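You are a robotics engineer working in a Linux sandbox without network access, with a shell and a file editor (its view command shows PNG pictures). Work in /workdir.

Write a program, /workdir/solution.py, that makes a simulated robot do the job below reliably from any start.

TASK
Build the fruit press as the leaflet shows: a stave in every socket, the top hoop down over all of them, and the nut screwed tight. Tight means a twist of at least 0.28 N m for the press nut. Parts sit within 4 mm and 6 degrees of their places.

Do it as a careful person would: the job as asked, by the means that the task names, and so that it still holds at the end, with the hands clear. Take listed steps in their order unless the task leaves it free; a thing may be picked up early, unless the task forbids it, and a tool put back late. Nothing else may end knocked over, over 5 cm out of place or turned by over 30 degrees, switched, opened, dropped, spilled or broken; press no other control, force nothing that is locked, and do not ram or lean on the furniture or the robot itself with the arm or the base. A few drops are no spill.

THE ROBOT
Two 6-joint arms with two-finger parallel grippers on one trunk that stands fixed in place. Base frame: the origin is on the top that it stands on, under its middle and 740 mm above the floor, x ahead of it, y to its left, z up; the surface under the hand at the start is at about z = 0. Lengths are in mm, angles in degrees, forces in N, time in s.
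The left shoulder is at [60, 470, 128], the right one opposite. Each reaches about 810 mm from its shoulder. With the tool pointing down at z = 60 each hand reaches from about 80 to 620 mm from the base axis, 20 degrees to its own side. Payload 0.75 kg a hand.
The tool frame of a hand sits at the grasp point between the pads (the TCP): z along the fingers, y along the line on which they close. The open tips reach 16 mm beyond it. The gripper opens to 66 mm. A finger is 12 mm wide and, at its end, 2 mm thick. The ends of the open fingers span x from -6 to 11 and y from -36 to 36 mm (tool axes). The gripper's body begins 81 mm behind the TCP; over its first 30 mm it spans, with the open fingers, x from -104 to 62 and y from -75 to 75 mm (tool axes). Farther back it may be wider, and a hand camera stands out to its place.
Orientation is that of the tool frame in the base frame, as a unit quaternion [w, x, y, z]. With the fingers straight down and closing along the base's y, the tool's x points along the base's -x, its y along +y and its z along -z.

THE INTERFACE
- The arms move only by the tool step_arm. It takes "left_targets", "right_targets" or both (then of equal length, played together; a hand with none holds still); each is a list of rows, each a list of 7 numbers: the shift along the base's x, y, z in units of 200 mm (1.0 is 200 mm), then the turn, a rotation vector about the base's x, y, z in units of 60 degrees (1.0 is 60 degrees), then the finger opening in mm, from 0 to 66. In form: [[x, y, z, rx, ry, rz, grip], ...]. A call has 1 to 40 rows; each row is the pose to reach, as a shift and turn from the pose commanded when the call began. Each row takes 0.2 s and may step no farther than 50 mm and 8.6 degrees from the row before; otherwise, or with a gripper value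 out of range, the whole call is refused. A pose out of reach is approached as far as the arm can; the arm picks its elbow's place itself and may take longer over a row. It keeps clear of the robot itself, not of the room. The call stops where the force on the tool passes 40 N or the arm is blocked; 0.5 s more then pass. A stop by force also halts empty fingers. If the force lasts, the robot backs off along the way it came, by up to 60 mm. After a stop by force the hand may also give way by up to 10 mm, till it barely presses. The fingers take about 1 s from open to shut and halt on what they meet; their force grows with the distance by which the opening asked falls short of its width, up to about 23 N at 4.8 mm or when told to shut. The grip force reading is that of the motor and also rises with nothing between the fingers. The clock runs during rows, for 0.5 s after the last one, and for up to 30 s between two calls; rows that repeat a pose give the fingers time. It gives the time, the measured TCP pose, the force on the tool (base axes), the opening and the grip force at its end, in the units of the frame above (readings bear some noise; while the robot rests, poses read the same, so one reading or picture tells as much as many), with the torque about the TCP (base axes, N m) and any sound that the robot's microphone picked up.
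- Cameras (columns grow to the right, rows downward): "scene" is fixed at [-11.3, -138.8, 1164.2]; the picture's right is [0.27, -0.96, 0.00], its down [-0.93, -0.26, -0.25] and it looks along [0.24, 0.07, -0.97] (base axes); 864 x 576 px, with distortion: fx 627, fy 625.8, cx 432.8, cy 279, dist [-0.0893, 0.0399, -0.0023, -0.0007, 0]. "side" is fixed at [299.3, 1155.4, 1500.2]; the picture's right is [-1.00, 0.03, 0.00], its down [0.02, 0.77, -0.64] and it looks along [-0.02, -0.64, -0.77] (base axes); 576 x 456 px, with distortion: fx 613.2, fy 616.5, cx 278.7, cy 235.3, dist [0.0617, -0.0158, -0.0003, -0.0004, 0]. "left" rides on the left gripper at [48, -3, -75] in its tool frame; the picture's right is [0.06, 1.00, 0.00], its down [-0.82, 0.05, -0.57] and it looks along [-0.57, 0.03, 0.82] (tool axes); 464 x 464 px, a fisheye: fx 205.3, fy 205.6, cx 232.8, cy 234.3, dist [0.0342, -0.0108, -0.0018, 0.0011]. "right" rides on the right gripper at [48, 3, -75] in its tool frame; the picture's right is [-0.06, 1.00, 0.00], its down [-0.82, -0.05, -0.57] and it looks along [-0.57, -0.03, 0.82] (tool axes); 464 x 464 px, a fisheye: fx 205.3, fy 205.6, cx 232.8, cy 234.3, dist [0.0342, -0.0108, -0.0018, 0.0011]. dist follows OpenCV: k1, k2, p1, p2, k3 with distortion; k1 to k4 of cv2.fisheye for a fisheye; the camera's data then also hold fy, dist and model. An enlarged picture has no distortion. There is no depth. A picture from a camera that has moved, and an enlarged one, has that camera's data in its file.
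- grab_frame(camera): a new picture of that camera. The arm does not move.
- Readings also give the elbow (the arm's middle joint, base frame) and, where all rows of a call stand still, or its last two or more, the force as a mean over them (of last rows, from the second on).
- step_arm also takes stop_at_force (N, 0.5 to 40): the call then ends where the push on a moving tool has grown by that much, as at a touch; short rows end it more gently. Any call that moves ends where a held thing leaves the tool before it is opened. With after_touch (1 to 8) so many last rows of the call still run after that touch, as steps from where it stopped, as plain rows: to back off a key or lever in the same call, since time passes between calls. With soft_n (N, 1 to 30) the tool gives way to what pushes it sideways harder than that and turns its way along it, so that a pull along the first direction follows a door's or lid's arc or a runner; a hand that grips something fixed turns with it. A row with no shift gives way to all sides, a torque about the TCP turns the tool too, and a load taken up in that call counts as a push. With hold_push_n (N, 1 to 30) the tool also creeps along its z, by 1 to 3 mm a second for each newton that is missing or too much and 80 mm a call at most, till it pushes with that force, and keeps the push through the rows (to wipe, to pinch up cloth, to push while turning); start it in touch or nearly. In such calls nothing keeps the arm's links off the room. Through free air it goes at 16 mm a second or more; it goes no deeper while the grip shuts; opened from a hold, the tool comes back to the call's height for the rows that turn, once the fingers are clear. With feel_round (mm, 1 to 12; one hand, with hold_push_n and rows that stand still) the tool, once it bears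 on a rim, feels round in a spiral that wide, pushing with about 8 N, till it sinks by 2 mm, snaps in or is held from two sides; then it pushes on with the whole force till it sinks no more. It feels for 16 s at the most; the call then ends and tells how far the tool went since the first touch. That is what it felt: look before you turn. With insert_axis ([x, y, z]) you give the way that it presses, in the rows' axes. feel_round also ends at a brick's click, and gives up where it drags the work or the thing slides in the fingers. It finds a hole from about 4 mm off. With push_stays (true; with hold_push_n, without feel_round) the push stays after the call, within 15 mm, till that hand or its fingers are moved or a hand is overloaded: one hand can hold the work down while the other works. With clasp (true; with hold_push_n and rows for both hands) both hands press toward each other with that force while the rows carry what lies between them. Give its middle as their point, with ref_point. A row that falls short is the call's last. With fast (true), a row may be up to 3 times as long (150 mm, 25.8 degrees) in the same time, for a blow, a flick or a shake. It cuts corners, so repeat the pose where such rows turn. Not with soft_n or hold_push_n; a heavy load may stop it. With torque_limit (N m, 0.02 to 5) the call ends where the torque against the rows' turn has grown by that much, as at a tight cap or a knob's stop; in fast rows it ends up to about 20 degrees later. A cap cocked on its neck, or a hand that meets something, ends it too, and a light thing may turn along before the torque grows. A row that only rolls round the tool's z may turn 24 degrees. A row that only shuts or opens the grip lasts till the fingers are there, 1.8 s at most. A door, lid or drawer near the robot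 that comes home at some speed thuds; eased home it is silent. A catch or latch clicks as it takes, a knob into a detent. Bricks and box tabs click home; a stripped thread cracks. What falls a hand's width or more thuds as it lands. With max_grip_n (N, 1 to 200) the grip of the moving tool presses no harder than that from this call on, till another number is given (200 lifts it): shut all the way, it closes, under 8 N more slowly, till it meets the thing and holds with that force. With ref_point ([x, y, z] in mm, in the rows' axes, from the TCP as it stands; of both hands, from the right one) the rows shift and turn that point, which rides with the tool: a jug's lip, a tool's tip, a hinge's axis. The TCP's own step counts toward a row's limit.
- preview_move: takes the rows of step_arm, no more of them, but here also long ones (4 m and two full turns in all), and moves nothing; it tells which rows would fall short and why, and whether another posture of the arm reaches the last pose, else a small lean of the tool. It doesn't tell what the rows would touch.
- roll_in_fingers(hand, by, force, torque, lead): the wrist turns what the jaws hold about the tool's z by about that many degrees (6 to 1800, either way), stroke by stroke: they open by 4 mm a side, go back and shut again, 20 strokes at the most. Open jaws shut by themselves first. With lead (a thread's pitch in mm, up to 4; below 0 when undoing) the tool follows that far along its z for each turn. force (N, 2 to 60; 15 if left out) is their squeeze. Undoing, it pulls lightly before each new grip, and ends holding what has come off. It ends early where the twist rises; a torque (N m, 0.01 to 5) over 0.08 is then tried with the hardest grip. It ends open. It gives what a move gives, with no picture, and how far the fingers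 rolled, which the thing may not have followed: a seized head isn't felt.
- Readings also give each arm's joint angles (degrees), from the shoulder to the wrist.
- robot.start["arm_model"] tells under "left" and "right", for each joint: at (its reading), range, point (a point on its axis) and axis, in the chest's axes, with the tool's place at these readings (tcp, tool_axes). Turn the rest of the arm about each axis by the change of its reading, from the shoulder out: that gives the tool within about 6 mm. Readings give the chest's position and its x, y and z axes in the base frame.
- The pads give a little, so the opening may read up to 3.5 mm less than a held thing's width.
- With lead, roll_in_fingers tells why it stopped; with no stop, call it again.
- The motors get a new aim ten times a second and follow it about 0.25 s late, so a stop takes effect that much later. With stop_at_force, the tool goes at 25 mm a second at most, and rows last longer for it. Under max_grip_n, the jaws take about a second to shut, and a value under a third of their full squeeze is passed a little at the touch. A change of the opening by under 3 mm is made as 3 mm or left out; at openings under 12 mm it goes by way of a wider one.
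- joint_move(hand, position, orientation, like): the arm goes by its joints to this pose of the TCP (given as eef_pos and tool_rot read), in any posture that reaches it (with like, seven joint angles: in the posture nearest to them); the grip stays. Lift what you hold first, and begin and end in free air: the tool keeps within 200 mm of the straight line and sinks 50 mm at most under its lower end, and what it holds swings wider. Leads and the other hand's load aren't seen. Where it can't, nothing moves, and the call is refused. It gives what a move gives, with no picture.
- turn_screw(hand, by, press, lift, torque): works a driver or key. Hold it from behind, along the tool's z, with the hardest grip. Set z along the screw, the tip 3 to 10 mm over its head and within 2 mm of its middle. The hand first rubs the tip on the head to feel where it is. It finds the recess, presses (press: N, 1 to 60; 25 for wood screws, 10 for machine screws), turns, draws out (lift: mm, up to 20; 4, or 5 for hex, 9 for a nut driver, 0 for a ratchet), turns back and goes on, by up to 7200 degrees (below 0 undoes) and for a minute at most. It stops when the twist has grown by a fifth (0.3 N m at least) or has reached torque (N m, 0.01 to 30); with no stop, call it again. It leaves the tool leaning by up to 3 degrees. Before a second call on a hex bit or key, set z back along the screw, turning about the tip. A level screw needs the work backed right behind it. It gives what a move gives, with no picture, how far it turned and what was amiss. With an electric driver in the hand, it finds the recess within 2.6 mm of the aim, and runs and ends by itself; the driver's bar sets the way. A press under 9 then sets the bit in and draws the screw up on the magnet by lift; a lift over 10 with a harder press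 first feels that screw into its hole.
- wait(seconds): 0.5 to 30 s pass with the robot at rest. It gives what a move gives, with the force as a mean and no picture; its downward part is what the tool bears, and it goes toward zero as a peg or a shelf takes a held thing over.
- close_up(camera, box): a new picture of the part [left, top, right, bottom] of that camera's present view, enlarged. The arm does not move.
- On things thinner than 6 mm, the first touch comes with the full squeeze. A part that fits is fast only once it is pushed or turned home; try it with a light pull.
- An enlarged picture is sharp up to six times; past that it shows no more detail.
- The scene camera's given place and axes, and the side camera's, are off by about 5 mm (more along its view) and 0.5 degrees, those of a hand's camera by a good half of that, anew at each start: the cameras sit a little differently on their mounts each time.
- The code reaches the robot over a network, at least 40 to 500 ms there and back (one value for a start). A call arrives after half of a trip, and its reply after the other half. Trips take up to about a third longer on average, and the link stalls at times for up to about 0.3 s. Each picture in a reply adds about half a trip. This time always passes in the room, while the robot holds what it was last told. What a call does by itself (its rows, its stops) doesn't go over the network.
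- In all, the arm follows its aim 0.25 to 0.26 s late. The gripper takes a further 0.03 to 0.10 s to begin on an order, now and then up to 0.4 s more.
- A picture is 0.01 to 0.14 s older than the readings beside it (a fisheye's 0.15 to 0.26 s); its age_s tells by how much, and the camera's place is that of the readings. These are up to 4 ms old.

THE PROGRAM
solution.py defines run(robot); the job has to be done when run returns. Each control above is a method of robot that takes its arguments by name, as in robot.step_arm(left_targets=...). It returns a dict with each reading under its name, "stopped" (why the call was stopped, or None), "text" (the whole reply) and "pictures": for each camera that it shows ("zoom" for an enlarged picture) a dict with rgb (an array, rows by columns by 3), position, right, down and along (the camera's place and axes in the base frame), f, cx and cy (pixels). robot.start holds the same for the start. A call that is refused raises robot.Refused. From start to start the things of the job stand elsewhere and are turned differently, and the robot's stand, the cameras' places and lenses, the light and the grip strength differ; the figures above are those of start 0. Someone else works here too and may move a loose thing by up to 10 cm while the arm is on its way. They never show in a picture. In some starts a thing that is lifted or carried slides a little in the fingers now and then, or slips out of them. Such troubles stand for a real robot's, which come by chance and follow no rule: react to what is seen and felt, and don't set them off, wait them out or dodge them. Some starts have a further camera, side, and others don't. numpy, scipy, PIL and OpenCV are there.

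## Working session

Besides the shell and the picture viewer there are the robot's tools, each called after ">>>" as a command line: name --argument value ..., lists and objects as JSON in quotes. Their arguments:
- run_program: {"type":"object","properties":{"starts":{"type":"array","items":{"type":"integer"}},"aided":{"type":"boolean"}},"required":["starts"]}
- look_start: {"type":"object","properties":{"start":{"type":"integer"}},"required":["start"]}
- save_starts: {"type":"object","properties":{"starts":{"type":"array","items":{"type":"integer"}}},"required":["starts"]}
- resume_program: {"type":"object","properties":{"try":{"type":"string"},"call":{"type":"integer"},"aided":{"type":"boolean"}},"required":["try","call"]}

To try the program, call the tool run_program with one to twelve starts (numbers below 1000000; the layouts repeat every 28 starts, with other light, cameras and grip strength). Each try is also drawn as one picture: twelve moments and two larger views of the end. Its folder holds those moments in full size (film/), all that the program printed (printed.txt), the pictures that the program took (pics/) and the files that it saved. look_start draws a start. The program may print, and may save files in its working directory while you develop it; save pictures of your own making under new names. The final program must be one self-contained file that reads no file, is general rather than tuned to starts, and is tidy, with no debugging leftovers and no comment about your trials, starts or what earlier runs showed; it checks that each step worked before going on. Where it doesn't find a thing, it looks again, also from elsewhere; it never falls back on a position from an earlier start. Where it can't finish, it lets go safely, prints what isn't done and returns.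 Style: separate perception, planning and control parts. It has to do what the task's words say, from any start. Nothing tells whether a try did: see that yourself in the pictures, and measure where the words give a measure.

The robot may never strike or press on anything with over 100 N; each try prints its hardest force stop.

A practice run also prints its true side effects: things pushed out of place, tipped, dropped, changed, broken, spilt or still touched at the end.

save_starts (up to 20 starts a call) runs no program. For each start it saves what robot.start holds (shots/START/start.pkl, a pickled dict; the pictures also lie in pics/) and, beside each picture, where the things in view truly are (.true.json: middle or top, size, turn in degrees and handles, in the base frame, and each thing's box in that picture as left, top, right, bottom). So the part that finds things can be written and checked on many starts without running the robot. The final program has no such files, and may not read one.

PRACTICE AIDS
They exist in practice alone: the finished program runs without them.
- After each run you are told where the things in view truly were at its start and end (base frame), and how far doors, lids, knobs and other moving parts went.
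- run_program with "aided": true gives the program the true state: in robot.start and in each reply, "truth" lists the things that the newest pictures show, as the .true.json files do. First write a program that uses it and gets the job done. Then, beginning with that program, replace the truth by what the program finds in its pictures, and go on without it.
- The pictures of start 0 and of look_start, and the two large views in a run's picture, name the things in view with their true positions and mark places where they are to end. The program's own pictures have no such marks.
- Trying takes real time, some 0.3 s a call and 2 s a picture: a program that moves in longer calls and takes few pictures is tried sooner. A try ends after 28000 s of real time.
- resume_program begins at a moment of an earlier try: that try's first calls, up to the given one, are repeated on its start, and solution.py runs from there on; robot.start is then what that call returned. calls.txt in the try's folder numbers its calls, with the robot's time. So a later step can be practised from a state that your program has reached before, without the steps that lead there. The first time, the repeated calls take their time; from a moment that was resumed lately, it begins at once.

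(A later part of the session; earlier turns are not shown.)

```bash
cd /workdir; cat src/60_control.py src/65_rig.py
```

```text
# =============================================================================
# Control: one arm
# =============================================================================

class Arm:
    """One arm: its readings, its commanded posture and the play between the two.

    Friction lets each joint rest anywhere in a band round its command.  The
    band's middle and half width are tracked, and every move commands a joint
    beyond its goal by just that much.
    """

    STILL = np.array([0.02, 0.03, 0.03, 0.04, 0.04, 0.1])
    SCATTER = np.array([0.08, 0.15, 0.22, 0.1, 0.1, 0.15])

    def __init__(self, robot, hand):
        self.robot, self.hand = robot, hand
        start = robot.start
        self.linkage = Linkage(np.add(start["arm_model"][hand]["point"][1], start["chest position"]))
        self.body = fixtures(self.linkage.shoulder)
        self.read(start)
        self.fisheye = View(start["pictures"][hand])
        self.given_mount = inverse(self.reading) @ self.fisheye.camera
        self.calibration = Calibration(self.linkage, self.given_mount)
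        self.command, self.opening, self.in_step = self.linkage.joints(self.reading), 66.0, False
        self.play = np.zeros((6, 2))
        self.doubt = np.tile(np.diag([0.2, 0.12]) ** 2, (6, 1, 1))
        self.stopped = None
        self.load = self.grasp = self.in_hand = None

    def read(self, reply):
        w, x, y, z = reply[self.hand + "_tool_rot"]
        self.reading = pose(reply[self.hand + "_eef_pos"], Rotation.from_quat([x, y, z, w]).as_matrix())
        q = np.array(reply[self.hand + "_joint angles"], float)[[0, 1, 3, 4, 5, 6]]
        q *= [-1, 1, 1, -1, 1, -1] if self.hand == "left" else 1
        weights = np.r_[[1 / 0.06] * 3, [1 / 0.08] * 3]
        misfit = step_between(self.linkage.tool(q), self.reading, self.reading[:3, 3])
        rows = np.r_[self.linkage.jacobian(q) * weights[:, None], np.eye(6) / 0.04]
        self.q = q + np.linalg.lstsq(rows, np.r_[misfit * weights, np.zeros(6)], rcond=None)[0]
        self.width = reply[self.hand + "_grip_width"]
        self.twist = abs(np.dot(reply[self.hand + "_ft_torque"], self.reading[:3, 2]))
        self.reply = reply

    @property
    def tool(self):
        return self.calibration.tool(self.q)

    @property
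    def load_pose(self):
        return self.tool @ self.in_hand

    @property
    def burden(self):
        """What it holds, as a list of (shape, pose) pairs."""
        return [(self.load.kind.shape, self.load_pose)] if self.load else []

    @property
    def is_holding(self):
        return max(self.grasp.width - 4.5, 0.5) < self.width < self.grasp.width + 3.5

    def could_hold(self, T):
        """Whether the pads would lie flat on the load if that were at the pose T."""
        G = self.grasp.tool
        step = step_between(G, inverse(T) @ self.tool, carry(G, PAD))
        return norm(np.cross(step[:3], G[:3, 1])) < 12 and abs(step[3:] @ G[:3, 1]) < 4.5

    def tool_for(self, T, z):
        """The tool pose that has the load over the pose T at the height z."""
        return shifted(T, UP * (z - T[2, 3])) @ inverse(self.in_hand)

    def outlook(self, T):
        """The view, for planning, that the hand's camera would have with the tool at T."""
        self.fisheye.camera = T @ self.calibration.mount()
        self.fisheye.screens = [(finger_shape(self.width), T)] + ([(self.load.kind.shape, T @ self.in_hand)] if self.load else [])
        return self.fisheye

    def look(self, points=None):
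        """A picture of the hand's camera, enlarged on the points if there are any."""
        if points is None:
            view = camera_view(self.robot, self.hand)
        else:
            view = View(self.robot.close_up(camera=self.hand, box=self.outlook(self.tool).box_round(points))["pictures"]["zoom"])
        misfit = step_between(self.linkage.tool(self.q), view.camera @ inverse(self.given_mount), self.linkage.tool(self.q)[:3, 3])
        self.q = self.q + np.linalg.solve(self.linkage.jacobian(self.q), misfit)
        view.camera = self.tool @ self.calibration.mount()
        view.screens = [(finger_shape(self.width), self.tool)]
        return view

    def band(self, q):
        """Middle and half width of the range in which reading minus command comes to rest."""
        load = loads(q)
        middle = np.array([0, 0, 0.25, 0, 0.1, 0]) + np.array([0, 2.07, 0, 0.6, 0.36, 0]) * load
        half = np.array([0.14, 0.46 + 1.13 * abs(load[1]), 0.4, 0.12, 0.23, 0.24])
        return middle + self.play[:, 0], np.maximum(half + self.play[:, 1], 0.3 * half)

    def send(self, commands, **options):
        """Plays joint commands as rows, with more put in where they are too far apart."""
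        rows = [q for a, b in zip([self.command, *commands], commands) for q in self.linkage.rows_between(a, b)]
        self.stopped = None
        while rows and not self.stopped:
            origin = self.linkage.tool(self.command)
            steps = [step_between(origin, self.linkage.tool(q), origin[:3, 3]) for q in rows[:40]]
            targets = [[*map(float, step[3:] / 200), *map(float, step[:3] / 60), float(self.opening)] for step in steps]
            try:
                reply = self.robot.step_arm(**{self.hand + "_targets": targets}, **options)
            except self.robot.Refused as refusal:
                raise Setback(f"a move was refused: {refusal}") from refusal
            self.read(reply)
            self.command, rows = rows[len(steps) - 1], rows[40:]
            self.stopped = reply["stopped"] or ("out of reach" if "out of reach" in reply["text"] else None)
        if self.stopped:
            self.command, self.in_step = self.q - self.band(self.q)[0], False
        return not self.stopped

    def follow(self, path, free=True, rest=1):
        """Moves through postures.  In free air the outcome corrects the friction bands, and a stop is a setback."""
        commands, command, last, way = [], self.command, self.q, np.zeros(6)
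        for q in path:
            moves = np.abs(q - last) > self.STILL
            way, last = np.where(moves, np.sign(q - last), way), np.where(moves, q, last)
            middle, half = self.band(last)
            if not commands and len(path) > 1:
                commands.append(np.where(moves, self.q - middle + 0.7 * way * half, command))
            command = np.where(way != 0, last - middle + way * half, command)
            commands.append(command.clip(JOINT_LOW + [2, 2, 12, 2, 2, 2], JOINT_HIGH - 2))
        before = self.q
        if not self.send(commands + commands[-1:] * rest) and free:
            raise Setback(f"the {self.hand} arm was stopped: {self.stopped}")
        if free:
            self.learn(way, min(np.abs(self.q - before).max(), 40))

    def learn(self, way, travel):
        self.doubt += np.diag([0.02 + 0.002 * travel, 0.005 + 0.001 * travel]) ** 2
        middle, half = self.band(self.q)
        for j in np.flatnonzero(way):
            sight = np.array([1.0, -way[j]])
            gain = self.doubt[j] @ sight / (sight @ self.doubt[j] @ sight + (0.8 * self.SCATTER[j]) ** 2)
            self.play[j] += gain * (self.q[j] - self.command[j] - middle[j] + way[j] * half[j])
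            self.doubt[j] -= np.outer(gain, sight @ self.doubt[j])

    def fall_in_step(self):
        """Makes the commanded posture known again, by a joint move on the spot."""
        T = self.linkage.tool(self.command)
        x, y, z, w = Rotation.from_matrix(T[:3, :3]).as_quat()
        with contextlib.suppress(self.robot.Refused):
            self.read(self.robot.joint_move(hand=self.hand, position=[float(v) for v in T[:3, 3]],
                                            orientation=[float(v) for v in (w, x, y, z)],
                                            like=self.reply[self.hand + "_joint angles"]))
            self.in_step = True

    def slide(self, T, pace=6.0, **options):
        """Moves the tool along a straight line, pace mm a row."""
        start = self.tool
        step = step_between(start, T, start[:3, 3])
        count = int(max(norm(step[3:]) / pace, norm(step[:3]) / 4)) + 1
        path = [self.calibration.joints(blend(start, T, (i + 1) / count)) for i in range(count)]
        if any(q is None for q in path):
            raise Setback("a pose is out of reach")
        self.follow(path, **options)

    def trim(self, T, point, side, height=2.0, angle=1.0, along=UP):
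        """Brings a point of the tool within side, height (taken along a direction) and angle of its place.

        Every joint that is moved lands a little off, so only those move that are worth it.
        """
        weights = np.eye(6) / angle
        weights[3:, 3:] = np.eye(3) / side + np.outer(along, along) * (1 / height - 1 / side)
        for _ in range(5):
            pivot = carry(self.tool, point)
            miss = weights @ step_between(self.tool, T, pivot)
            if norm(miss) < 1:
                return
            slopes = weights @ self.linkage.jacobian(self.q, carry(self.linkage.tool(self.q), point))
            choices = []
            for used in list(itertools.product((0, 1), repeat=6))[1:]:
                part = slopes * used
                change = np.linalg.solve(part.T @ part + 0.01 * np.eye(6), part.T @ miss)
                left = np.sum((miss - part @ change) ** 2)
                choices.append((left + 0.35 * np.sum((part * self.SCATTER) ** 2), tuple(change)))
            self.follow([self.q + min(choices)[1]])

    def grip(self, opening):
        """Sets the fingers' opening with the arm at ease, pushing on nothing."""
        self.doubt[1:3, 0, 0] += 0.15 ** 2
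        self.opening = opening
        self.send([self.q - self.band(self.q)[0]] * 2)

    def roll(self, angle, **options):
        """Rolls the tool on by an angle, gently; False if it was stopped."""
        shares = np.linspace(0, 1, int(abs(angle) / 6) + 2)[1:]
        return self.send([self.command + np.eye(6)[5] * angle * share for share in [*shares, 1]], **options)
# =============================================================================
# Control: getting about and looking
# =============================================================================

PARKED = np.array([0.0, -55.0, 120.0, 0.0, 110.0, 0.0])
TABLE = (-60, 760), (-720, 720)
LOOKOUTS = [np.array([x, y * side, 90.0]) for x, y in ((170, 110), (420, 120), (220, 320), (420, 380), (260, 520))
            for side in (1, -1)]


class Rig:
    """Both arms with their cameras.  One arm works at a time, while the other is folded away."""

    def __init__(self, robot):
        self.robot = robot
        self.arms = [Arm(robot, "left"), Arm(robot, "right")]
        self.world = World(self.arms)
        self.scene_error = None

    def nearest(self, point):
        return min(self.arms, key=lambda arm: norm(point - arm.linkage.shoulder))

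    def go(self, arm, q):
        """Goes to a posture by a free way.  If there is none, or it is stopped, it gets clear for the next try."""
        points, point, other = hand_skin(arm.width), PAD, self.world.other(arm)
        if arm.load:
            points, point = np.r_[points, carry(arm.in_hand, part_skin(arm.load.kind))], arm.in_hand[:3, 3]
        obstacles = self.world.obstacles() + arm_solids(other, other.q, other.width) + other.burden
        try:
            arm.follow(route(arm, q, points, point, obstacles), rest=2)
        except Setback:
            arm.slide(shifted(arm.tool, way_clear(arm, points, obstacles)), free=False)
            raise
        if not arm.in_step:
            arm.fall_in_step()

    def park(self, arm):
        if np.abs(arm.q - PARKED).max() > 5:
            self.go(arm, PARKED)

    def travel(self, arm, q):
        self.park(self.world.other(arm))
        self.go(arm, q)

    def hover(self, arm, T, point):
        """Travels to a tool pose, leaning back about a point of the tool if the reach asks for it."""
        self.travel(arm, leaning(arm, T, carry(T, point))[0])

    def see_fingers(self, arm):
        """Measures where the camera sits against the fingertips."""
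        arm.grip(44)
        view = arm.look(carry(arm.tool, [(3, -30, 16), (3, 30, 16), (15, -40, -15), (15, 40, -15)]))
        view.screens = []
        fit = measure(view, finger_shape(arm.width), arm.tool, (0.4, 0.4, 0.4, 3, 3, 3), pivot=carry(arm.tool, (0, 0, 16)))
        if fit.support > SEEN:
            arm.calibration.seat = inverse(fit.pose) @ view.camera
        arm.grip(66)

    def see_press(self, arm):
        """Takes the arm's bearings from the press, if it is seen."""
        press, view = self.world.press, arm.look()
        shape, others = self.world.outline(press)
        pivot, spread = carry(press.pose, (0, 0, 60)), np.array([0.4, 0.4, 0.4, 2.2, 2.2, 2.2])
        if arm.calibration.is_made:
            fit = measure(view, shape, press.pose, spread, others + arm.burden, pivot)
            if fit.support < SURE:
                wide = measure(view, shape, press.pose, 3 * spread, others + arm.burden, pivot)
                fit = wide if wide.support > fit.support + 0.07 else fit
        else:
            fit = seek_press(view, press.pose, others)
        if fit.support > SEEN:
            arm.calibration.add_sighting(arm.q, press.pose @ inverse(fit.pose) @ view.camera, fit.information, pivot)
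        return fit.support > SEEN

    def calibrate(self, arm):
        """Looks at the press from four postures, unless that has been done."""
        if arm.calibration.is_made:
            return
        self.see_fingers(arm)
        for tilt, roll, side in ((15, 0, 0), (20, 80, 12), (35, -10, 0), (15, -80, -12), (25, 40, -8), (5, -40, 8), (0, 0, 0)):
            self.travel(arm, overlook(arm, carry(self.world.press.pose, (0, 0, 50)), tilt, roll, side))
            if self.see_press(arm) and arm.calibration.is_made:
                return
        raise Setback(f"the {arm.hand} hand's camera does not see the press")

    def see(self, arm, shape, starts, spread, others=(), pivot=None, is_possible=lambda T: True):
        """The pose of a shape near one of the starts, or None.  In doubt it looks again, three times as widely."""
        best = Fit(None)
        for spread in (np.array(spread), 3 * np.array(spread)):
            view = arm.look(carry(starts[0], shape.frame(2 * spread[3])))
            for start in starts:
                fit = measure(view, shape, start, spread, others, pivot)
                best = fit if fit.support > best.support and is_possible(fit.pose) else best
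                if best.support > SURE:
                    return best.pose
        return best.pose if best.support > SEEN else None

    def see_load(self, arm):
        """Measures how the part sits in the fingers, in which it may have swung."""
        kind, pivot, taken = arm.load.kind, carry(arm.tool, PAD), arm.tool @ inverse(arm.grasp.tool)
        swung = [nudged(taken, np.r_[arm.tool[:3, 1] * angle, 0, 0, 0], pivot) for angle in (0, 15, -15, 30, -30, 50, -50)]
        for starts in ([arm.load_pose], swung) if arm.is_holding else ():
            T = self.see(arm, kind.shape, starts, kind.spread(arm.load_pose, 3, 2, 1.5, 1.5), (), pivot, arm.could_hold)
            if T is not None:
                arm.in_hand = inverse(arm.tool) @ T
                return
        raise Setback(f"the {kind.name} is not seen in the hand")

    def locate(self, arm, thing, lean, side, height=3.0):
        """Measures a thing's pose anew.  One that is not seen is lost, unless it is on the spindle."""
        shape, others = self.world.outline(thing)
        spread = thing.kind.spread(thing.pose, lean, max(1.5, side / 2), side, height)
        T = self.see(arm, shape, [thing.pose], spread, others + arm.burden)
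        if T is None:
            if not (thing.seat and thing.seat.on_spindle):
                self.world.lose(thing)
            raise Setback(f"the {thing.kind.name} is not seen where it should be")
        self.world.place(thing, T)

    def scene(self):
        """The scene camera's view with both arms folded away."""
        for arm in self.arms:
            self.park(arm)
        view = camera_view(self.robot, "scene")
        if self.scene_error is None:
            self.scene_error = misplacement(view, [arm.linkage.shoulder for arm in self.arms])
        view.camera = self.scene_error @ view.camera
        return view

    def view_from(self, arm, q, point):
        """The view of a hand's camera in a posture, lined up with the press or rack that is near the point."""
        self.travel(arm, q)
        arm.grip(66)
        view = arm.look()
        bases = [thing for thing in self.world.known() if thing.kind in (PRESS, EMPTY_RACK)]
        for base in sorted(bases, key=lambda base: norm(base.pose[:3, 3] - point))[:1]:
            shape, others = self.world.outline(base)
            fit = measure(view, shape, base.pose, (0.7, 0.7, 1, 4, 4, 3), others, base.kind.middle(base.pose))
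            if fit.support > SEEN and norm(base.pose[:3, 3] - point) < 250:
                view.camera = base.pose @ inverse(fit.pose) @ view.camera
        return view

    def glance(self, point):
        """The view of the nearer hand's camera over a point."""
        arm = self.nearest(point)
        if self.world.press.pose is not None:
            self.calibrate(arm)
        return self.view_from(arm, overlook(arm, point * (1, 1, 0) + UP * 90), point)


class Finder(Rig):
    """Keeps track of where the things are."""

    def lookouts(self, near):
        """Views of the table with the area that each covers: the scene camera's, then the hands', the nearest first."""
        yield self.scene(), TABLE
        for point in sorted(LOOKOUTS, key=lambda point: norm(point - near)):
            with contextlib.suppress(Setback):
                yield self.glance(point), [(max(low, value - 270), min(high, value + 270)) for value, (low, high) in zip(point, TABLE)]

    def spot(self, thing, view, area):
        """Looks in one view for a thing that stands on the table."""
        world, kind = self.world, thing.kind
        for start in candidates(view, kind, area, functools.partial(world.has_room, kind)):
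            T = confirm(view, kind, start, world.standing())
            if T is not None and world.has_room(kind, flat(T)):
                return world.place(thing, flat(T))

    def screened(self, view):
        """The view without the robot and the leaflet, whose outlines and drawings could pass for parts."""
        arms = [arm for arm in self.arms if norm(arm.tool[:3, 3] - view.eye) > 150]
        view.screens += self.world.fixed + [solid for arm in arms for solid in arm_solids(arm, arm.q, arm.width)]
        view.screens += [(LEAFLET.shape, thing.pose) for thing in self.world.known() if thing.kind is LEAFLET]
        return view

    def haunts(self, thing):
        """Views in which to look for a part that may have fallen, each with a place and some poses that are worth a try."""
        world, kind, place = self.world, thing.kind, thing.kind.middle(thing.last_pose)
        seats = [seat.pose for seat in world.vacant(kind) if norm((seat.pose - thing.last_pose)[:2, 3]) < 30]
        yield self.scene(), place, seats[:2] + [thing.last_pose]
        for T in candidates(self.screened(self.scene()), kind, TABLE, functools.partial(world.has_room, kind))[:2]:
            if norm((T[:3, 3] - place)[:2]) > 0.7 * RUMMAGE_REACH:
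                yield self.scene(), T[:3, 3], [T]
        with contextlib.suppress(Setback):
            yield self.glance(place), place, seats[:2]
        for point in sorted(LOOKOUTS, key=lambda point: norm(point - place)):
            yield self.scene(), point, []
            with contextlib.suppress(Setback):
                yield self.glance(point), point, []

    def second_look(self, kind, pairs, eye):
        """Looks from close by at a part for which a view from the eye gave (score, pose) pairs.  Gives the best such pair."""
        def best(pairs, default=(0, None)):
            return max([default] + [pair for pair in pairs if self.world.could_lie(kind, pair[1])], key=lambda pair: pair[0])

        poses = distinct(kind, [T for score, T in pairs if score > pairs[0][0] - 0.25], 4)
        middle, known = kind.middle(poses[0]), self.world.standing()
        view = self.screened(self.view_from(*best_overlook(self.world, kind, poses[0]), middle))
        starts = [shifted(T, unit(middle - eye) * depth) for T in poses for depth in (0, 14, -14, 28, -28)]
        found = best(scored(view.closer(carry(poses[0], kind.shape.frame(30))), kind, starts, 5, known))
        return found if found[0] > SURE else best(itertools.chain(*suspects(view, kind, middle, known)), found)

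    def trace(self, thing):
        """Looks for a part that may lie any way up, first round its last place.  The longer it takes, the less proof is asked."""
        score, T = 0, None
        for count, (view, centre, starts) in enumerate(self.haunts(thing)):
            for pairs in suspects(self.screened(view), thing.kind, centre, self.world.standing(), starts)[:3]:
                if score <= SURE:
                    with contextlib.suppress(Setback):
                        score, T = max((score, T), self.second_look(thing.kind, pairs, view.eye), key=lambda pair: pair[0])
            if score > max(SEEN, SURE - 0.05 * count):
                return self.world.place_fallen(thing, T)

    def find(self, things):
        """Looks for things from one lookout after another till all are found."""
        for thing in things:
            if thing.handled:
                self.trace(thing)
        standing = [thing for thing in things if not thing.handled]
        places = [thing.last_pose[:3, 3] for thing in standing if thing.last_pose is not None]
        for view, area in self.lookouts(places[0] if places else np.zeros(3)) if standing else ():
            for thing in standing:
                if thing.pose is None:
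                    self.spot(thing, view, area)
            if all(thing.pose is not None for thing in standing):
                return
        for thing in standing:
            if thing.pose is None and thing.last_pose is not None and thing.kind in GRASPS:
                self.trace(thing)

    def review(self):
        """Checks that the loose parts are still where they were, and looks anew for those that aren't or have fallen."""
        world, view = self.world, self.scene()
        parts = [thing for thing in world.known() if thing.kind in GRASPS and not thing.seat]
        gone = [part for part in parts if part.is_astray or confirm(view, part.kind, part.pose, world.standing(part)) is None]
        for part in gone:
            world.lose(part)
        self.find(gone)
```

```bash
cd /workdir; cat src/70_job.py
```

```text
# =============================================================================
# Control: taking and leaving parts
# =============================================================================

class Handler(Finder):
    """Carries out moves, and checks each part of them."""

    def close_in(self, arm, thing, G):
        """Brings the tool from 50 mm off to the pose G in a thing's frame, measuring the thing on the way."""
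        planned = thing.pose @ G
        self.locate(arm, thing, 3 if thing.is_astray else 1.5 if thing.handled else 0.5, 2.5 if thing.seat else 8)
        if differs(planned, thing.pose @ G, 12, 18):
            raise Setback(f"the {thing.kind.name} has moved")
        arm.slide(shifted(thing.pose @ G, way_off(planned) * 22), 14, rest=0)
        arm.slide(shifted(thing.pose @ G, way_off(planned) * 2), 7)
        self.locate(arm, thing, 1 if thing.is_astray else 0.5, 1.5, 1.5)
        if differs(arm.tool, thing.pose @ G, 8, 10):
            raise Setback(f"the fingers did not get to the {thing.kind.name}")
        arm.trim(thing.pose @ G, PAD, 1.4, 1.5, 2)

    def approach(self, arm, thing, G, opening):
        """Brings the tool down to the pose G in a thing's frame."""
        self.hover(arm, shifted(thing.pose @ G, way_off(thing.pose @ G) * 50), PAD)
        arm.grip(opening)
        if thing.seat and thing.seat.base.kind is EMPTY_RACK:
            planned = thing.pose
            self.locate(arm, thing.seat.base, 0.5, 8)
            if differs(planned, thing.pose, 10, 28):
                raise Setback("the rack has moved")
        self.close_in(arm, thing, G)

    def shove(self, shove):
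        arm = shove.arm
        self.world.mishaps[shove.way] += 1
        self.approach(arm, shove.thing, shove.G, 0)
        self.world.lose(shove.thing)
        start = arm.tool
        arm.slide(shifted(start, shove.shift), 4, free=False)
        arm.slide(shifted(start, UP * 8), 10, free=False)
        arm.slide(shifted(start, way_off(start) * 50), 10)

    def grab(self, arm, thing, grasp, turn_over):
        """Shuts the fingers on a part, and takes it for the arm's load."""
        arm.grasp, arm.in_hand = grasp, inverse(arm.tool) @ thing.pose @ turn_over
        arm.in_hand[1, 3] -= carry(arm.in_hand, carry(grasp.tool, PAD))[1]
        arm.grip(0)
        thing.handled = True
        if not arm.is_holding:
            arm.grip(grasp.gape)
            raise Setback(f"the {thing.kind.name} was missed")
        self.world.lose(thing)
        arm.load = thing

    def take(self, move):
        arm, thing, is_loose = move.arm, move.thing, not move.thing.seat
        turn_over = inverse(thing.pose) @ move.take.pose
        self.approach(arm, thing, turn_over @ move.grasp.tool, move.grasp.gape)
        self.grab(arm, thing, move.grasp, turn_over)
        if is_loose and (shift := way_out(self.world, arm)).any():
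            arm.slide(shifted(arm.tool, shift + UP * 4), 5, free=False)
        arm.slide(shifted(arm.tool, UP * 32), 6)
        self.see_load(arm)

    def pass_on(self, giver):
        """Passes the load to the other hand, which takes it from its top."""
        thing, taker = giver.load, self.world.other(giver)
        cost, q, grasp, stance = meeting(self.world, giver, thing.kind, inverse(giver.in_hand), giver.width)
        if cost == np.inf:
            raise Setback(f"the hands cannot meet at the {thing.kind.name}")
        turn_over = inverse(giver.calibration.tool(q) @ giver.in_hand) @ stance.pose
        taker.grip(grasp.gape)
        self.travel(giver, q)
        self.see_load(giver)
        T = giver.load_pose @ turn_over @ grasp.tool
        self.go(taker, leaning(taker, shifted(T, way_off(T) * 50), T[:3, 3])[0])
        try:
            thing.pose = giver.load_pose
            self.close_in(taker, thing, turn_over @ grasp.tool)
            self.grab(taker, thing, grasp, turn_over)
            giver.load = None
            giver.grip(giver.grasp.release)
            giver.slide(shifted(giver.tool, -20 * giver.tool[:3, 2]), 5, free=False)
        finally:
            thing.pose = None
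            for arm in (giver, taker):
                arm.slide(shifted(arm.tool, -40 * arm.tool[:3, 2]), 8, free=False)
        self.see_load(taker)

    def stance_as_held(self, arm, seat, T):
        """The stance for leaving the load at the pose T of a seat, as it now sits in the fingers."""
        stance = leaving(arm, seat, inverse(arm.in_hand), arm.grasp.release, self.world.obstacles(), [T])
        if stance.cost == np.inf:
            raise Setback(f"the {seat.kind.name} has slid in the fingers")
        return stance

    @staticmethod
    def peck(arm, seat, T):
        """Lines the load up just over its entry and lowers it by the shoulder alone, which keeps it in line."""
        entry, point = T[2, 3] + seat.depth, arm.in_hand[:3, 3]
        q = arm.calibration.joints(arm.tool_for(T, entry))
        if q is None:
            raise Setback("a pose is out of reach")
        way = arm.linkage.jacobian(q, carry(arm.linkage.tool(q), point))[3:, 1]
        down = np.eye(6)[1] / -way[2]
        ready = arm.calibration.tool(q - 6.5 * down)
        arm.slide(ready, free=False)
        arm.trim(ready, point, 0.4 if seat.on_spindle else 0.7, 3, 1.2, unit(way))
        depth = arm.load_pose[2, 3] - max(entry - 11, T[2, 3])
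        arm.follow([arm.q + down * depth * share for share in (0.25, 0.5, 0.75, 1)], free=False)
        return seat.depth < 8 or arm.load_pose[2, 3] < entry - 5

    def insert(self, arm, seat, stance):
        """Gets the load past the seat's entry, trying round the place where that is seen.  Gives the stance as it is then."""
        turn_over = inverse(seat.pose) @ stance.pose
        entry = seat.pose[2, 3] + seat.depth
        for ring in np.array([1, -1, 1.6]) * (1.3 if seat.on_spindle else 2.0):
            if seat.on_spindle:
                above = vantage(self.world, arm, arm.tool_for(seat.pose @ turn_over, entry + 26))
            else:
                above = arm.tool_for(seat.pose @ turn_over, entry + (30 if seat.kind is STAVE else 20))
            self.hover(arm, above, arm.in_hand[:3, 3])
            self.see_load(arm)
            if seat.base is not self.world.press:
                self.locate(arm, seat.base, 0.5, 4)
            elif not self.see_press(arm):
                raise Setback("the press is not seen")
            stance = Stance(stance.cost, seat.pose @ turn_over, stance.drop)
            arm.slide(arm.tool_for(stance.pose, entry + (24 if seat.kind is STAVE else 16)), 15)
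            for offset in [np.zeros(3), *circle(ring, 0, 3)]:
                if differs(arm.grasp.tool, inverse(arm.in_hand), 4, 4):
                    stance = self.stance_as_held(arm, seat, stance.pose)
                if self.peck(arm, seat, shifted(stance.pose, offset)):
                    return stance
                arm.slide(shifted(arm.tool, UP * 10), free=False)
                self.see_load(arm)
        raise Setback(f"the {seat.kind.name} does not go in")

    def release(self, arm, T, seat=None):
        """Opens the fingers, takes the part to be at the pose T and lifts the hand off it."""
        thing, arm.load = arm.load, None
        thing.pose, thing.seat = T, seat
        arm.grip(arm.grasp.release)
        arm.slide(shifted(arm.tool, way_off(arm.tool) * 24), 6)

    def leave(self, arm, seat, stance):
        """Leaves the load at a seat and sees how it sits."""
        thing = arm.load
        if seat.base:
            stance = self.insert(arm, seat, stance)
        else:
            self.hover(arm, arm.tool_for(stance.pose, stance.pose[2, 3] + 25), arm.in_hand[:3, 3])
        height = stance.pose[2, 3] + (stance.drop or (-1.5 if seat.base else -3))
        arm.slide(arm.tool_for(stance.pose, height), 8, free=False)
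        if not arm.is_holding:
            raise Setback(f"the {thing.kind.name} has slipped out of the fingers")
        if seat.base and arm.load_pose[2, 3] > height + 12:
            raise Setback(f"the {thing.kind.name} sticks on its way down")
        self.release(arm, stance.pose, seat if seat.base else None)
        self.locate(arm, thing, 1.5, 1.5 if seat.base else 4, 5)

    def put_down(self, arm):
        """Frees the hand of its load: in a rack if it can, else on the table, else where it is."""
        thing, world = arm.load, self.world
        arm.grip(0)
        thing.last_pose, place = arm.load_pose, arm.load_pose[:3, 3]
        seats = [seat for seat in world.vacant(STAVE) if thing.kind is STAVE and seat.base is not world.press]
        seats = sorted(itertools.filterfalse(world.is_blocked, seats), key=lambda seat: norm(seat.pose[:3, 3] - place))[:4]
        for R in (*thing.kind.rests, arm.load_pose[:3, :3]):
            seats += table_seats(world, thing, R, [arm])
        for seat in seats:
            if not arm.load or not arm.is_holding:
                break
            stance = leaving(arm, seat, inverse(arm.in_hand), arm.grasp.release, world.obstacles())
            if stance.cost < np.inf:
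                with contextlib.suppress(*TROUBLES):
                    self.leave(arm, seat, stance)
        if arm.load:
            thing.last_pose, arm.load = arm.load_pose, None
            arm.grip(arm.grasp.release)

    def free_hands(self):
        for arm in self.arms:
            if arm.load:
                self.put_down(arm)


# =============================================================================
# Control: the job
# =============================================================================

TIGHT = 0.7


class Builder(Handler):
    """Works through the leaflet's steps."""

    def __init__(self, robot):
        super().__init__(robot)
        self.doubts, self.is_tight = [], False

    def inspect(self, seat):
        """Looks from above at a part that is at a seat, to see whether it sits properly."""
        thing, arm = self.world.occupant(seat), self.nearest(seat.pose[:3, 3])
        self.travel(arm, overlook(arm, seat.pose[:3, 3] * (1, 1, 0) + UP * 45, 10))
        arm.grip(66)
        self.see_press(arm)
        self.locate(arm, thing, 1.5, 2, 5)
        thing.fitted = seat.misfit(thing.pose) < 1

    def advance(self, seat):
        """Takes the next step toward filling a seat."""
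        world = self.world
        self.find(world.missing(seat.kind, *((RACK, EMPTY_RACK) if seat.kind is STAVE else ())))
        if world.occupant(seat):
            self.inspect(seat)
            if world.filled(seat):
                return
        move = next_move(world, seat)
        if isinstance(move, Shove):
            return self.shove(move)
        try:
            self.take(move)
            if isinstance(move, Swap):
                self.pass_on(move.arm)
                return self.free_hands()
            self.leave(move.arm, move.seat, move.leave)
        except Setback:
            if move.arm.load or move.thing.pose is not None:
                world.mishaps[move.arm, move.grasp] += 1
            raise
        move.thing.fitted = move.seat is seat and seat.misfit(move.thing.pose) < 1

    def persist(self, action, is_done, tries):
        """Repeats an action till it has done its work.  After a setback it frees the hands and looks the table over."""
        while tries > 0:
            tries -= 1
            try:
                action()
            except TROUBLES as setback:
                print(f"Setback: {setback}")
                tries -= 4 * isinstance(setback, Impasse)
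                self.free_hands()
                with contextlib.suppress(*TROUBLES):
                    self.review()
            if is_done():
                return True
        return False

    def fill(self, seat):
        """Fills a seat.  A part that is in but won't sit quite properly is left so, and noted."""
        if not self.persist(lambda: self.advance(seat), lambda: self.world.filled(seat), 14):
            thing = self.world.occupant(seat)
            if not thing or not seat.holds(thing.pose):
                raise Setback(f"the {seat.kind.name} could not be fitted")
            thing.fitted = True
            self.doubts.append(f"a {seat.kind.name} does not seem to sit properly")

    def see_nut(self, arm, nut):
        starts = [nut.pose @ upright(0, 0, 0, yaw) for yaw in (0, 25, -25, 50, -50, 75, -75)]
        T = self.see(arm, NUT.shape, starts, (2, 2, 6, 2, 2, 2), [(PRESS.shape, self.world.press.pose)])
        if T is None:
            raise Setback("the press nut is not seen on the spindle")
        nut.pose = flat(T, T[2, 3])

    def stroke(self, arm, nut):
        """Turns the nut by half a turn, with the open fingers against its wings.  True if it resists."""
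        across = heading(arm.calibration.tool(spanner(arm, nut.pose, 42))[:3, 1])
        roll = wrap(across - yaw_of(nut.pose) - 35, 180) - 35
        arm.follow([spanner(arm, nut.pose, 42, roll)])
        arm.follow([spanner(arm, nut.pose, height, roll) for height in (34, 26, 19, 13)])
        resists = False
        if not arm.roll(110 - arm.q[5], torque_limit=0.15):
            for _ in range(16):
                resists = arm.twist > TIGHT
                if resists or not arm.roll(2.0):
                    break
        nut.pose = upright(*nut.pose[:3, 3], heading(arm.tool[:3, 1]) - 32)
        arm.roll(arm.q[5] - arm.command[5] - 12)
        arm.follow([spanner(arm, nut.pose, height, arm.q[5]) for height in (19, 26, 34, 42)])
        return resists

    def tighten(self):
        """Screws the nut down till its twist rises, and sees that it has come down on the washer."""
        nut = self.world.occupant(self.world.steps[-1][0])
        arm = self.nearest(nut.pose[:3, 3])
        self.travel(arm, spanner(arm, nut.pose, 42))
        arm.grip(42)
        self.see_press(arm)
        self.see_nut(arm, nut)
        for _ in range(20):
            resists = self.stroke(arm, nut)
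            self.see_nut(arm, nut)
            if resists:
                self.is_tight = nut.pose[2, 3] < NUT_SEAT + 5
                return

    def survey(self):
        self.find(self.world.missing(*STOCK))
        if self.world.press.pose is None:
            raise Setback("the press is not to be seen")
        for arm in self.arms:
            self.calibrate(arm)

    def build(self):
        if not self.persist(self.survey, lambda: all(arm.calibration.is_made for arm in self.arms), 3):
            raise Setback("the arms could not take their bearings")
        for step in self.world.steps:
            while seats := [seat for seat in step if not self.world.filled(seat)]:
                self.fill(hardest(self.world, seats))
        self.persist(self.tighten, lambda: self.is_tight, 4)

    def withdraw(self):
        """Leaves both hands empty and clear of the work."""
        self.free_hands()
        for arm in self.arms * 2:
            with contextlib.suppress(Setback):
                self.park(arm)

    def undone(self):
        vacant = [f"a {seat.kind.name} is not fitted" for step in self.world.steps for seat in step if not self.world.filled(seat)]
        return vacant + self.doubts + ([] if self.is_tight else ["the press nut is not tight"])


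def run(robot):
    builder = Builder(robot)
    try:
        builder.build()
    except TROUBLES as setback:
        print(f"Stopped: {setback}")
    finally:
        builder.withdraw()
    print("\n".join(f"Not done: {item}" for item in builder.undone()) or "The press is built and its nut is tight.")
```

```bash
cd /workdir; cat dev/hooks.py; cat dev/dv.py; cat dev/st.py; cat dev/brief.sh dev/sum.sh dev/go.sh; ls runs | tail -12
```

```text
import pickle, time, traceback, copy, io
np.set_printoptions(precision=1,suppress=True,linewidth=200)
LOG=[]; OUT=open('log.txt','w'); STATE=dict(calls=0,clock=0,b=None,quiet=0); MOVES=[]
def note(*a): print(*a,file=OUT,flush=True)
_G=globals()
_NAMES={id(k.shape):n for n,k in list(_G.items()) if isinstance(k,Kind) and n!='FEET'}; _NAMES[id(RIMS)]='RIMS'
def keep(name,view,**k):
    if not hasattr(view,'raw'): view.raw=cv2.imencode('.png',view.image.astype(np.uint8),[cv2.IMWRITE_PNG_COMPRESSION,1])[1]
    LOG.append(dict(name=name,png=view.raw,camera=view.camera.copy(),focal=view.focal,centre=view.centre,lens=view.lens,distortion=view.distortion,call=STATE['calls'],**k))
_measure=measure
def measure(view,shape,start,spread,others=(),pivot=None,**k):
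    f=_measure(view,shape,start,spread,others,pivot,**k)
    if not STATE['quiet']:
        n=_NAMES.get(id(shape),'other'); px=visible_edges(view,shape,f.pose,others)[1]
        keep(n,view,pose=f.pose,start=start,spread=spread,px=px,support=f.support,pivot=pivot,others=[(_NAMES[id(s)],T) for s,T in others if id(s) in _NAMES],screens=[T for s,T in view.screens],width=STATE.get('width'))
        note('    #%d %s %.2f n%d'%(len(LOG)-1,n,f.support,f.count),step_between(start,f.pose,start[:3,3] if pivot is None else pivot))
    return f
_candidates=candidates
def candidates(view,kind,*a,**k):
    STATE['quiet']+=1; t=time.process_time()
    try: r=_candidates(view,kind,*a,**k)
    finally: STATE['quiet']-=1
    keep('search '+kind.name,view); note('   #%d candidates %s'%(len(LOG)-1,kind.name),[tuple(np.r_[T[:2,3],yaw_of(T)].round().astype(int).tolist()) for T in r],'%.1fs'%(time.process_time()-t)); return r
_suspects=suspects
def _kn(known): return [(_NAMES[id(s)],T) for s,T in known if id(s) in _NAMES]
_scored=scored
def scored(view,kind,poses,depth,known):
    STATE['quiet']+=1
    try: r=_scored(view,kind,poses,depth,known)
    finally: STATE['quiet']-=1
    keep('scored '+kind.name,view,pose=r[0][1],support=r[0][0],px=visible_edges(view,kind.shape,r[0][1],known)[1],poses=poses,known=_kn(known),table=view.table)
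    note('    #%d scored'%(len(LOG)-1),[(round(s,2),kind.middle(T).round().astype(int).tolist(),round(lean_of(T))) for s,T in r[:3]]); return r
_rummage=rummage
def rummage(view,kind,centre,known):
    r=_rummage(view,kind,centre,known); keep('rummage '+kind.name,view,px=visible_edges(view,kind.shape,r[0])[1],centre_=centre,known=_kn(known),table=view.table); return r
def suspects(view,kind,centre,known,starts=()):
    t=time.process_time(); n=len(LOG); r=_suspects(view,kind,centre,known,starts)
    note('   #%d suspects %s at %s'%(n,kind.name,centre),[(round(float(p[0][0]),2),kind.middle(p[0][1]).round().astype(int).tolist(),round(lean_of(p[0][1]))) for p in r],'%.1fs'%(time.process_time()-t)); return r
_second=Finder.second_look
def second_look(self,kind,pairs,eye):
    s,T=_second(self,kind,pairs,eye); note('   #%d SECOND %s %.2f'%(len(LOG)-1,kind.name,s),'' if T is None else 'at %s lean %.0f'%(kind.middle(T),lean_of(T))); return s,T
Finder.second_look=second_look
class Spy:
    def __init__(s,r): s.r=r; s.start=r.start; s.Refused=r.Refused
    def __getattr__(s,n):
        def f(**k):
            STATE['calls']+=1; r=getattr(s.r,n)(**k); STATE['clock']=r.get('clock') or STATE['clock']
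            if r.get('stopped') or 'sound' in r.get('text','') or 'out of reach' in r.get('text',''): note('    !',n,r.get('stopped'),'|',' '.join(l for l in r['text'].split('\n') if not l.startswith(('left_','right_','chest','clock')))[:300],r.get('sound'))
            return r
        return f
def where(arm):
    w=STATE['b'].world; T=arm.load_pose if arm.load else arm.tool; P=np.eye(4) if w.press.pose is None else w.press.pose
    return '%s %s lean %.1f w%.1f c%d t%.0f'%(arm.hand[0],carry(inverse(P),T[:3,3]),lean_of(T if arm.load else T@pose((0,0,0),FINGERS_DOWN)),arm.width,STATE['calls'],STATE['clock'])
def spy(cls,name):
    g=getattr(cls,name); static=isinstance(cls.__dict__[name],staticmethod)
    def f(*a,**k):
        c=STATE['calls']; arm=next(x for x in a if isinstance(x,Arm))
        if name=='look': STATE['width']=arm.width; return g(*a,**k)
        r=g(*a,**k); extra=''
        if name in('trim','slide'): extra=step_between(arm.tool,a[1],carry(arm.tool,a[2] if name=='trim' else PAD))
        if name=='stroke': extra='twist %.2f'%STATE.pop('twist',0)
        if name=='see_load': extra=step_between(arm.grasp.tool,inverse(arm.in_hand),carry(arm.grasp.tool,PAD))
        if name=='see_nut': extra=np.r_[a[2].pose[:3,3],yaw_of(a[2].pose)]
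        note('  %s%s %s +%d'%(name,'' if r is None else '=%s'%r,where(arm),STATE['calls']-c),extra); return r
    setattr(cls,name,staticmethod(f) if static else f)
for _n in('trim','slide','grip','look'): spy(Arm,_n)
spy(Rig,'go'); spy(Rig,'see_load'); spy(Handler,'peck'); spy(Builder,'stroke'); spy(Builder,'see_nut')
_roll=Arm.roll
def roll(self,*a,**k):
    r=_roll(self,*a,**k); STATE['twist']=max(STATE.get('twist',0),self.twist); return r
Arm.roll=roll
_follow=Arm.follow
def follow(self,path,*a,**k):
    q,u=self.q.copy(),self.command.copy(); r=_follow(self,path,*a,**k); MOVES.append((self.hand,len(path),k.get('free',True),q,u,path[-1],self.q.copy(),self.command.copy(),self.play.copy(),STATE['clock'])); return r
Arm.follow=follow
_next=next_move
def next_move(world,seat):
    t=time.process_time(); m=_next(world,seat)
    if isinstance(m,Shove): note('SHOVE %s %s cost %.1f from %s by %s (%.1fs)'%(seat.kind.name,m.arm.hand,m.cost,m.thing.pose[:3,3],m.shift,time.process_time()-t)); return m
    if isinstance(m,Swap): note('SWAP %s %s pinch %d cost %.1f (%.1fs)'%(seat.kind.name,m.arm.hand,PINCHES[seat.kind].index(m.grasp),m.cost,time.process_time()-t)); return m
    note('MOVE %s %s grasp %d cost %.1f drop %g %s from %s to %s (%.1fs)'%(seat.kind.name,m.arm.hand,(GRASPS[seat.kind]+[None]*(100-len(GRASPS[seat.kind]))+PINCHES[seat.kind]).index(m.grasp),m.cost,m.leave.drop,'' if m.seat is seat else 'RELAY',m.thing.pose[:3,3],carry(inverse(world.press.pose),m.seat.pose[:3,3]),time.process_time()-t)); return m
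_misfit=Seat.misfit
def misfit(self,T):
    r=_misfit(self,T); note('  MISFIT %s %.2f'%(self.kind.name,r),step_between(np.eye(4),inverse(self.pose)@T,np.zeros(3))); return r
Seat.misfit=misfit
_place=World.place
def place(self,thing,T):
    if thing.pose is None: note('  FOUND %s %s yaw %.0f lean %.0f'%(thing.kind.name,T[:3,3],yaw_of(T),lean_of(T)))
    return _place(self,thing,T)
World.place=place
def _setback(self,*a):
    Exception.__init__(self,*a); st=[f.name for f in traceback.extract_stack()[:-1] if f.name not in('f','<lambda>')]
    if 'column' not in st and not ('best_overlook' in st and 'leaning' in st): note('SETBACK',*a,'c%d'%STATE['calls'],'/'.join(st[-5:]))
Setback.__init__=_setback
def _registry():
    r={n:k for n,k in _G.items() if isinstance(k,(Kind,type)) and getattr(k,'__module__',None)==Kind.__module__}
    r.update({'%s/%d'%(k.name,i):g for k,gs in GRASPS.items() for i,g in enumerate(gs+PINCHES[k])}); return r
def dump(obj,path,robot):
    ids={id(v):n for n,v in _registry().items()}; ids[id(robot)]='robot'
    class P(pickle.Pickler):
        def persistent_id(s,o): return ids.get(id(o))
    with open(path,'wb') as f: P(f).dump(obj)
def checkpoint(b):
    note('CHECKPOINT call %d'%STATE['calls']); dump((b,STATE['calls']),'state_%d.pkl'%STATE['calls'],b.robot)
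Arm.body=fixtures(np.array([60,470,128.]))
def restore(robot,path):
    reg=_registry(); reg['robot']=robot
    class U(pickle.Unpickler):
        def persistent_load(s,n): return reg[n]
    b,STATE['calls']=U(open(path,'rb')).load(); STATE['b']=b; return b
def _slim(self):
    d=dict(self.__dict__); d['image']=np.zeros((2,2,3),np.float32); d['fields']={}; d['zoom']=None; d.pop('raw',None); return d
View.__getstate__=_slim
def _slim_arm(self):
    d=dict(self.__dict__); d['reply']={k:v for k,v in d['reply'].items() if k!='pictures'}; return d
Arm.__getstate__=_slim_arm
def _checked(name):
    g=getattr(Builder,name)
    def f(self,*a):
        try: checkpoint(self)
        except Exception as e: note('no checkpoint',repr(e))
        return g(self,*a)
    setattr(Builder,name,f)
_checked('advance'); _checked('tighten')
_init=Builder.__init__
def init(self,robot): STATE['b']=self; _init(self,robot)
Builder.__init__=init
_run=run
def run(robot):
    robot=Spy(robot)
    try: _G.get('experiment',_run)(robot)
    except Exception: traceback.print_exc(file=OUT); print(traceback.format_exc(limit=-3))
    finally:
        note('END calls %d clock %.0f cpu %.0f'%(STATE['calls'],STATE['clock'],time.process_time())); pickle.dump(LOG,open('log.pkl','wb')); pickle.dump(MOVES,open('moves.pkl','wb'))
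class Enough(Exception): pass
CFG=dict(restore=None,fills=99,p=0,seed=0,per=1,kinds=None,share=(0.1,0.95))
_fill=Builder.fill
def fill(self,seat):
    if CFG['fills']<=0: raise Enough()
    _fill(self,seat); CFG['fills']-=1
Builder.fill=fill
_follow2=Arm.follow
def follow(self,path,*a,**k):
    if self.load and len(path)>12 and CFG['p'] and getattr(self.load,'drops',0)<CFG['per'] and (not CFG['kinds'] or self.load.kind.name in CFG['kinds']):
        rng=np.random.default_rng(CFG['seed']*100000+STATE['calls'])
        if rng.random()<CFG['p']:
            n=max(2,int(len(path)*rng.uniform(*CFG['share']))); self.load.drops=getattr(self.load,'drops',0)+1
            _follow2(self,path[:n],free=False,rest=0); self.opening=min(66,self.width+8); note('INJECT drop',self.load.kind.name,where(self),self.load_pose[:3,3])
            _follow2(self,path[n:n+3] or path[-1:],free=False,rest=0); raise Setback('injected drop')
    return _follow2(self,path,*a,**k)
Arm.follow=follow
def resumed(robot):
    b=restore(robot,'/workdir/runs/'+CFG['restore']) if CFG['restore'] else Builder(robot)
    if 'prepare' in _G: prepare(b)
    try: b.build()
    except Setback as s: print('Stopped',s)
    except Enough: pass
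    b.withdraw(); print(b.undone())
experiment=resumed
import sys; sys.path.insert(0,'/workdir/dev')
from fitgeo import *; import pickle,glob
def img(e): return e['image'] if 'image' in e else cv2.imdecode(e['png'],1)
def mkview(e):
    c=e['camera']; v=View(dict(right=c[:3,0],down=c[:3,1],along=c[:3,2],position=c[:3,3],rgb=img(e),f=e['focal'][0],fy=e['focal'][1],cx=e['centre'][0],cy=e['centre'][1],model=e['lens'],dist=e['distortion'])); return v
def getlog(n,start=None): return pickle.load(open(glob.glob('/workdir/runs/%03d_start%s/log.pkl'%(n,'*' if start is None else start))[0],'rb'))
def show(L,idx,cols=4,h=400,scale=1,dots=True):
    ims=[]
    for i in idx:
        e=L[i]; im=cv2.resize(img(e),None,fx=scale,fy=scale,interpolation=cv2.INTER_CUBIC)
        if dots:
            for p in e.get('px',[]): cv2.circle(im,tuple(int(round(c*16)) for c in (p+.5)*scale-.5),10,(0,255,0),-1,cv2.LINE_AA,4)
        ims.append(im)
    sheet(ims,['%d %s %.2f'%(i,L[i]['name'],L[i].get('support',0)) for i in idx],cols=cols,h=h)
if __name__=='__main__':
    a=sys.argv[1].split(':'); L=getlog(int(a[0]),a[1] if len(a)>1 else None); idx=[int(x) for x in sys.argv[2:]]; show(L,idx,cols=min(4,len(idx)),h=400 if len(idx)>3 else 560,scale=1 if len(idx)>3 else 2)
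import sys,os,pickle,time; sys.path.insert(0,'/workdir/dev')
import lib; from lib import *
np.set_printoptions(precision=1,suppress=True,linewidth=200)
Arm.body=fixtures(np.array([60,470,128.]))
def state(path):
    G=vars(lib); reg={n:k for n,k in G.items() if isinstance(k,(Kind,type))}; reg['robot']=None
    reg.update({'%s/%d'%(k.name,i):g for k,gs in GRASPS.items() for i,g in enumerate(gs+PINCHES[k])})
    class U(pickle.Unpickler):
        def persistent_load(s,n): return reg[n]
    return U(open('/workdir/runs/'+path,'rb')).load()[0]
def gname(k,g): return (GRASPS[k]+[None]*(100-len(GRASPS[k]))+PINCHES[k]).index(g)
#!/bin/bash
grep -v '^  slide\|^  grip\|^  trim\|^  go \|^    #\|see_load\|^  stroke\|see_nut' /workdir/runs/$(printf %03d $1)_start${2:-*}/log.txt | tr -s ' ' | cut -c1-190
#!/bin/bash
for d in "$@"; do for r in /workdir/runs/$(printf %03d $d)_*; do echo "== $r"; grep -n 'SETBACK\|SHOVE\|RELAY\|END\|Error\|    !' $r/log.txt | grep -v 'torque' | cut -c1-200; 
awk '/^MOVE/{if(l)print l; l=NR":"$0; sub(/ from.*to /," ",l); sub(/\([0-9.]*s\)/,"",l); n=0} /peck=False/{l=l" x"} /peck=True/{l=l" ok"} /MISFIT/{s=$0; sub(/.*[a-z] /,"",s); l=l" | "s} END{print l}' $r/log.txt | tr -s ' ' | cut -c1-170; done; done
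#!/bin/bash
echo "CFG.update($1)" > /workdir/dev/e_x.py; [ -n "$2" ] && echo -e "$2" >> /workdir/dev/e_x.py
cd /workdir && python3 dev/build.py dev/hooks.py dev/e_x.py && echo built
025_start41
026_start34
027_start34
028_start34
029_start33
029_start39
029_start44
029_start46
029_start50
029_start51
029_start52
029_start55
```

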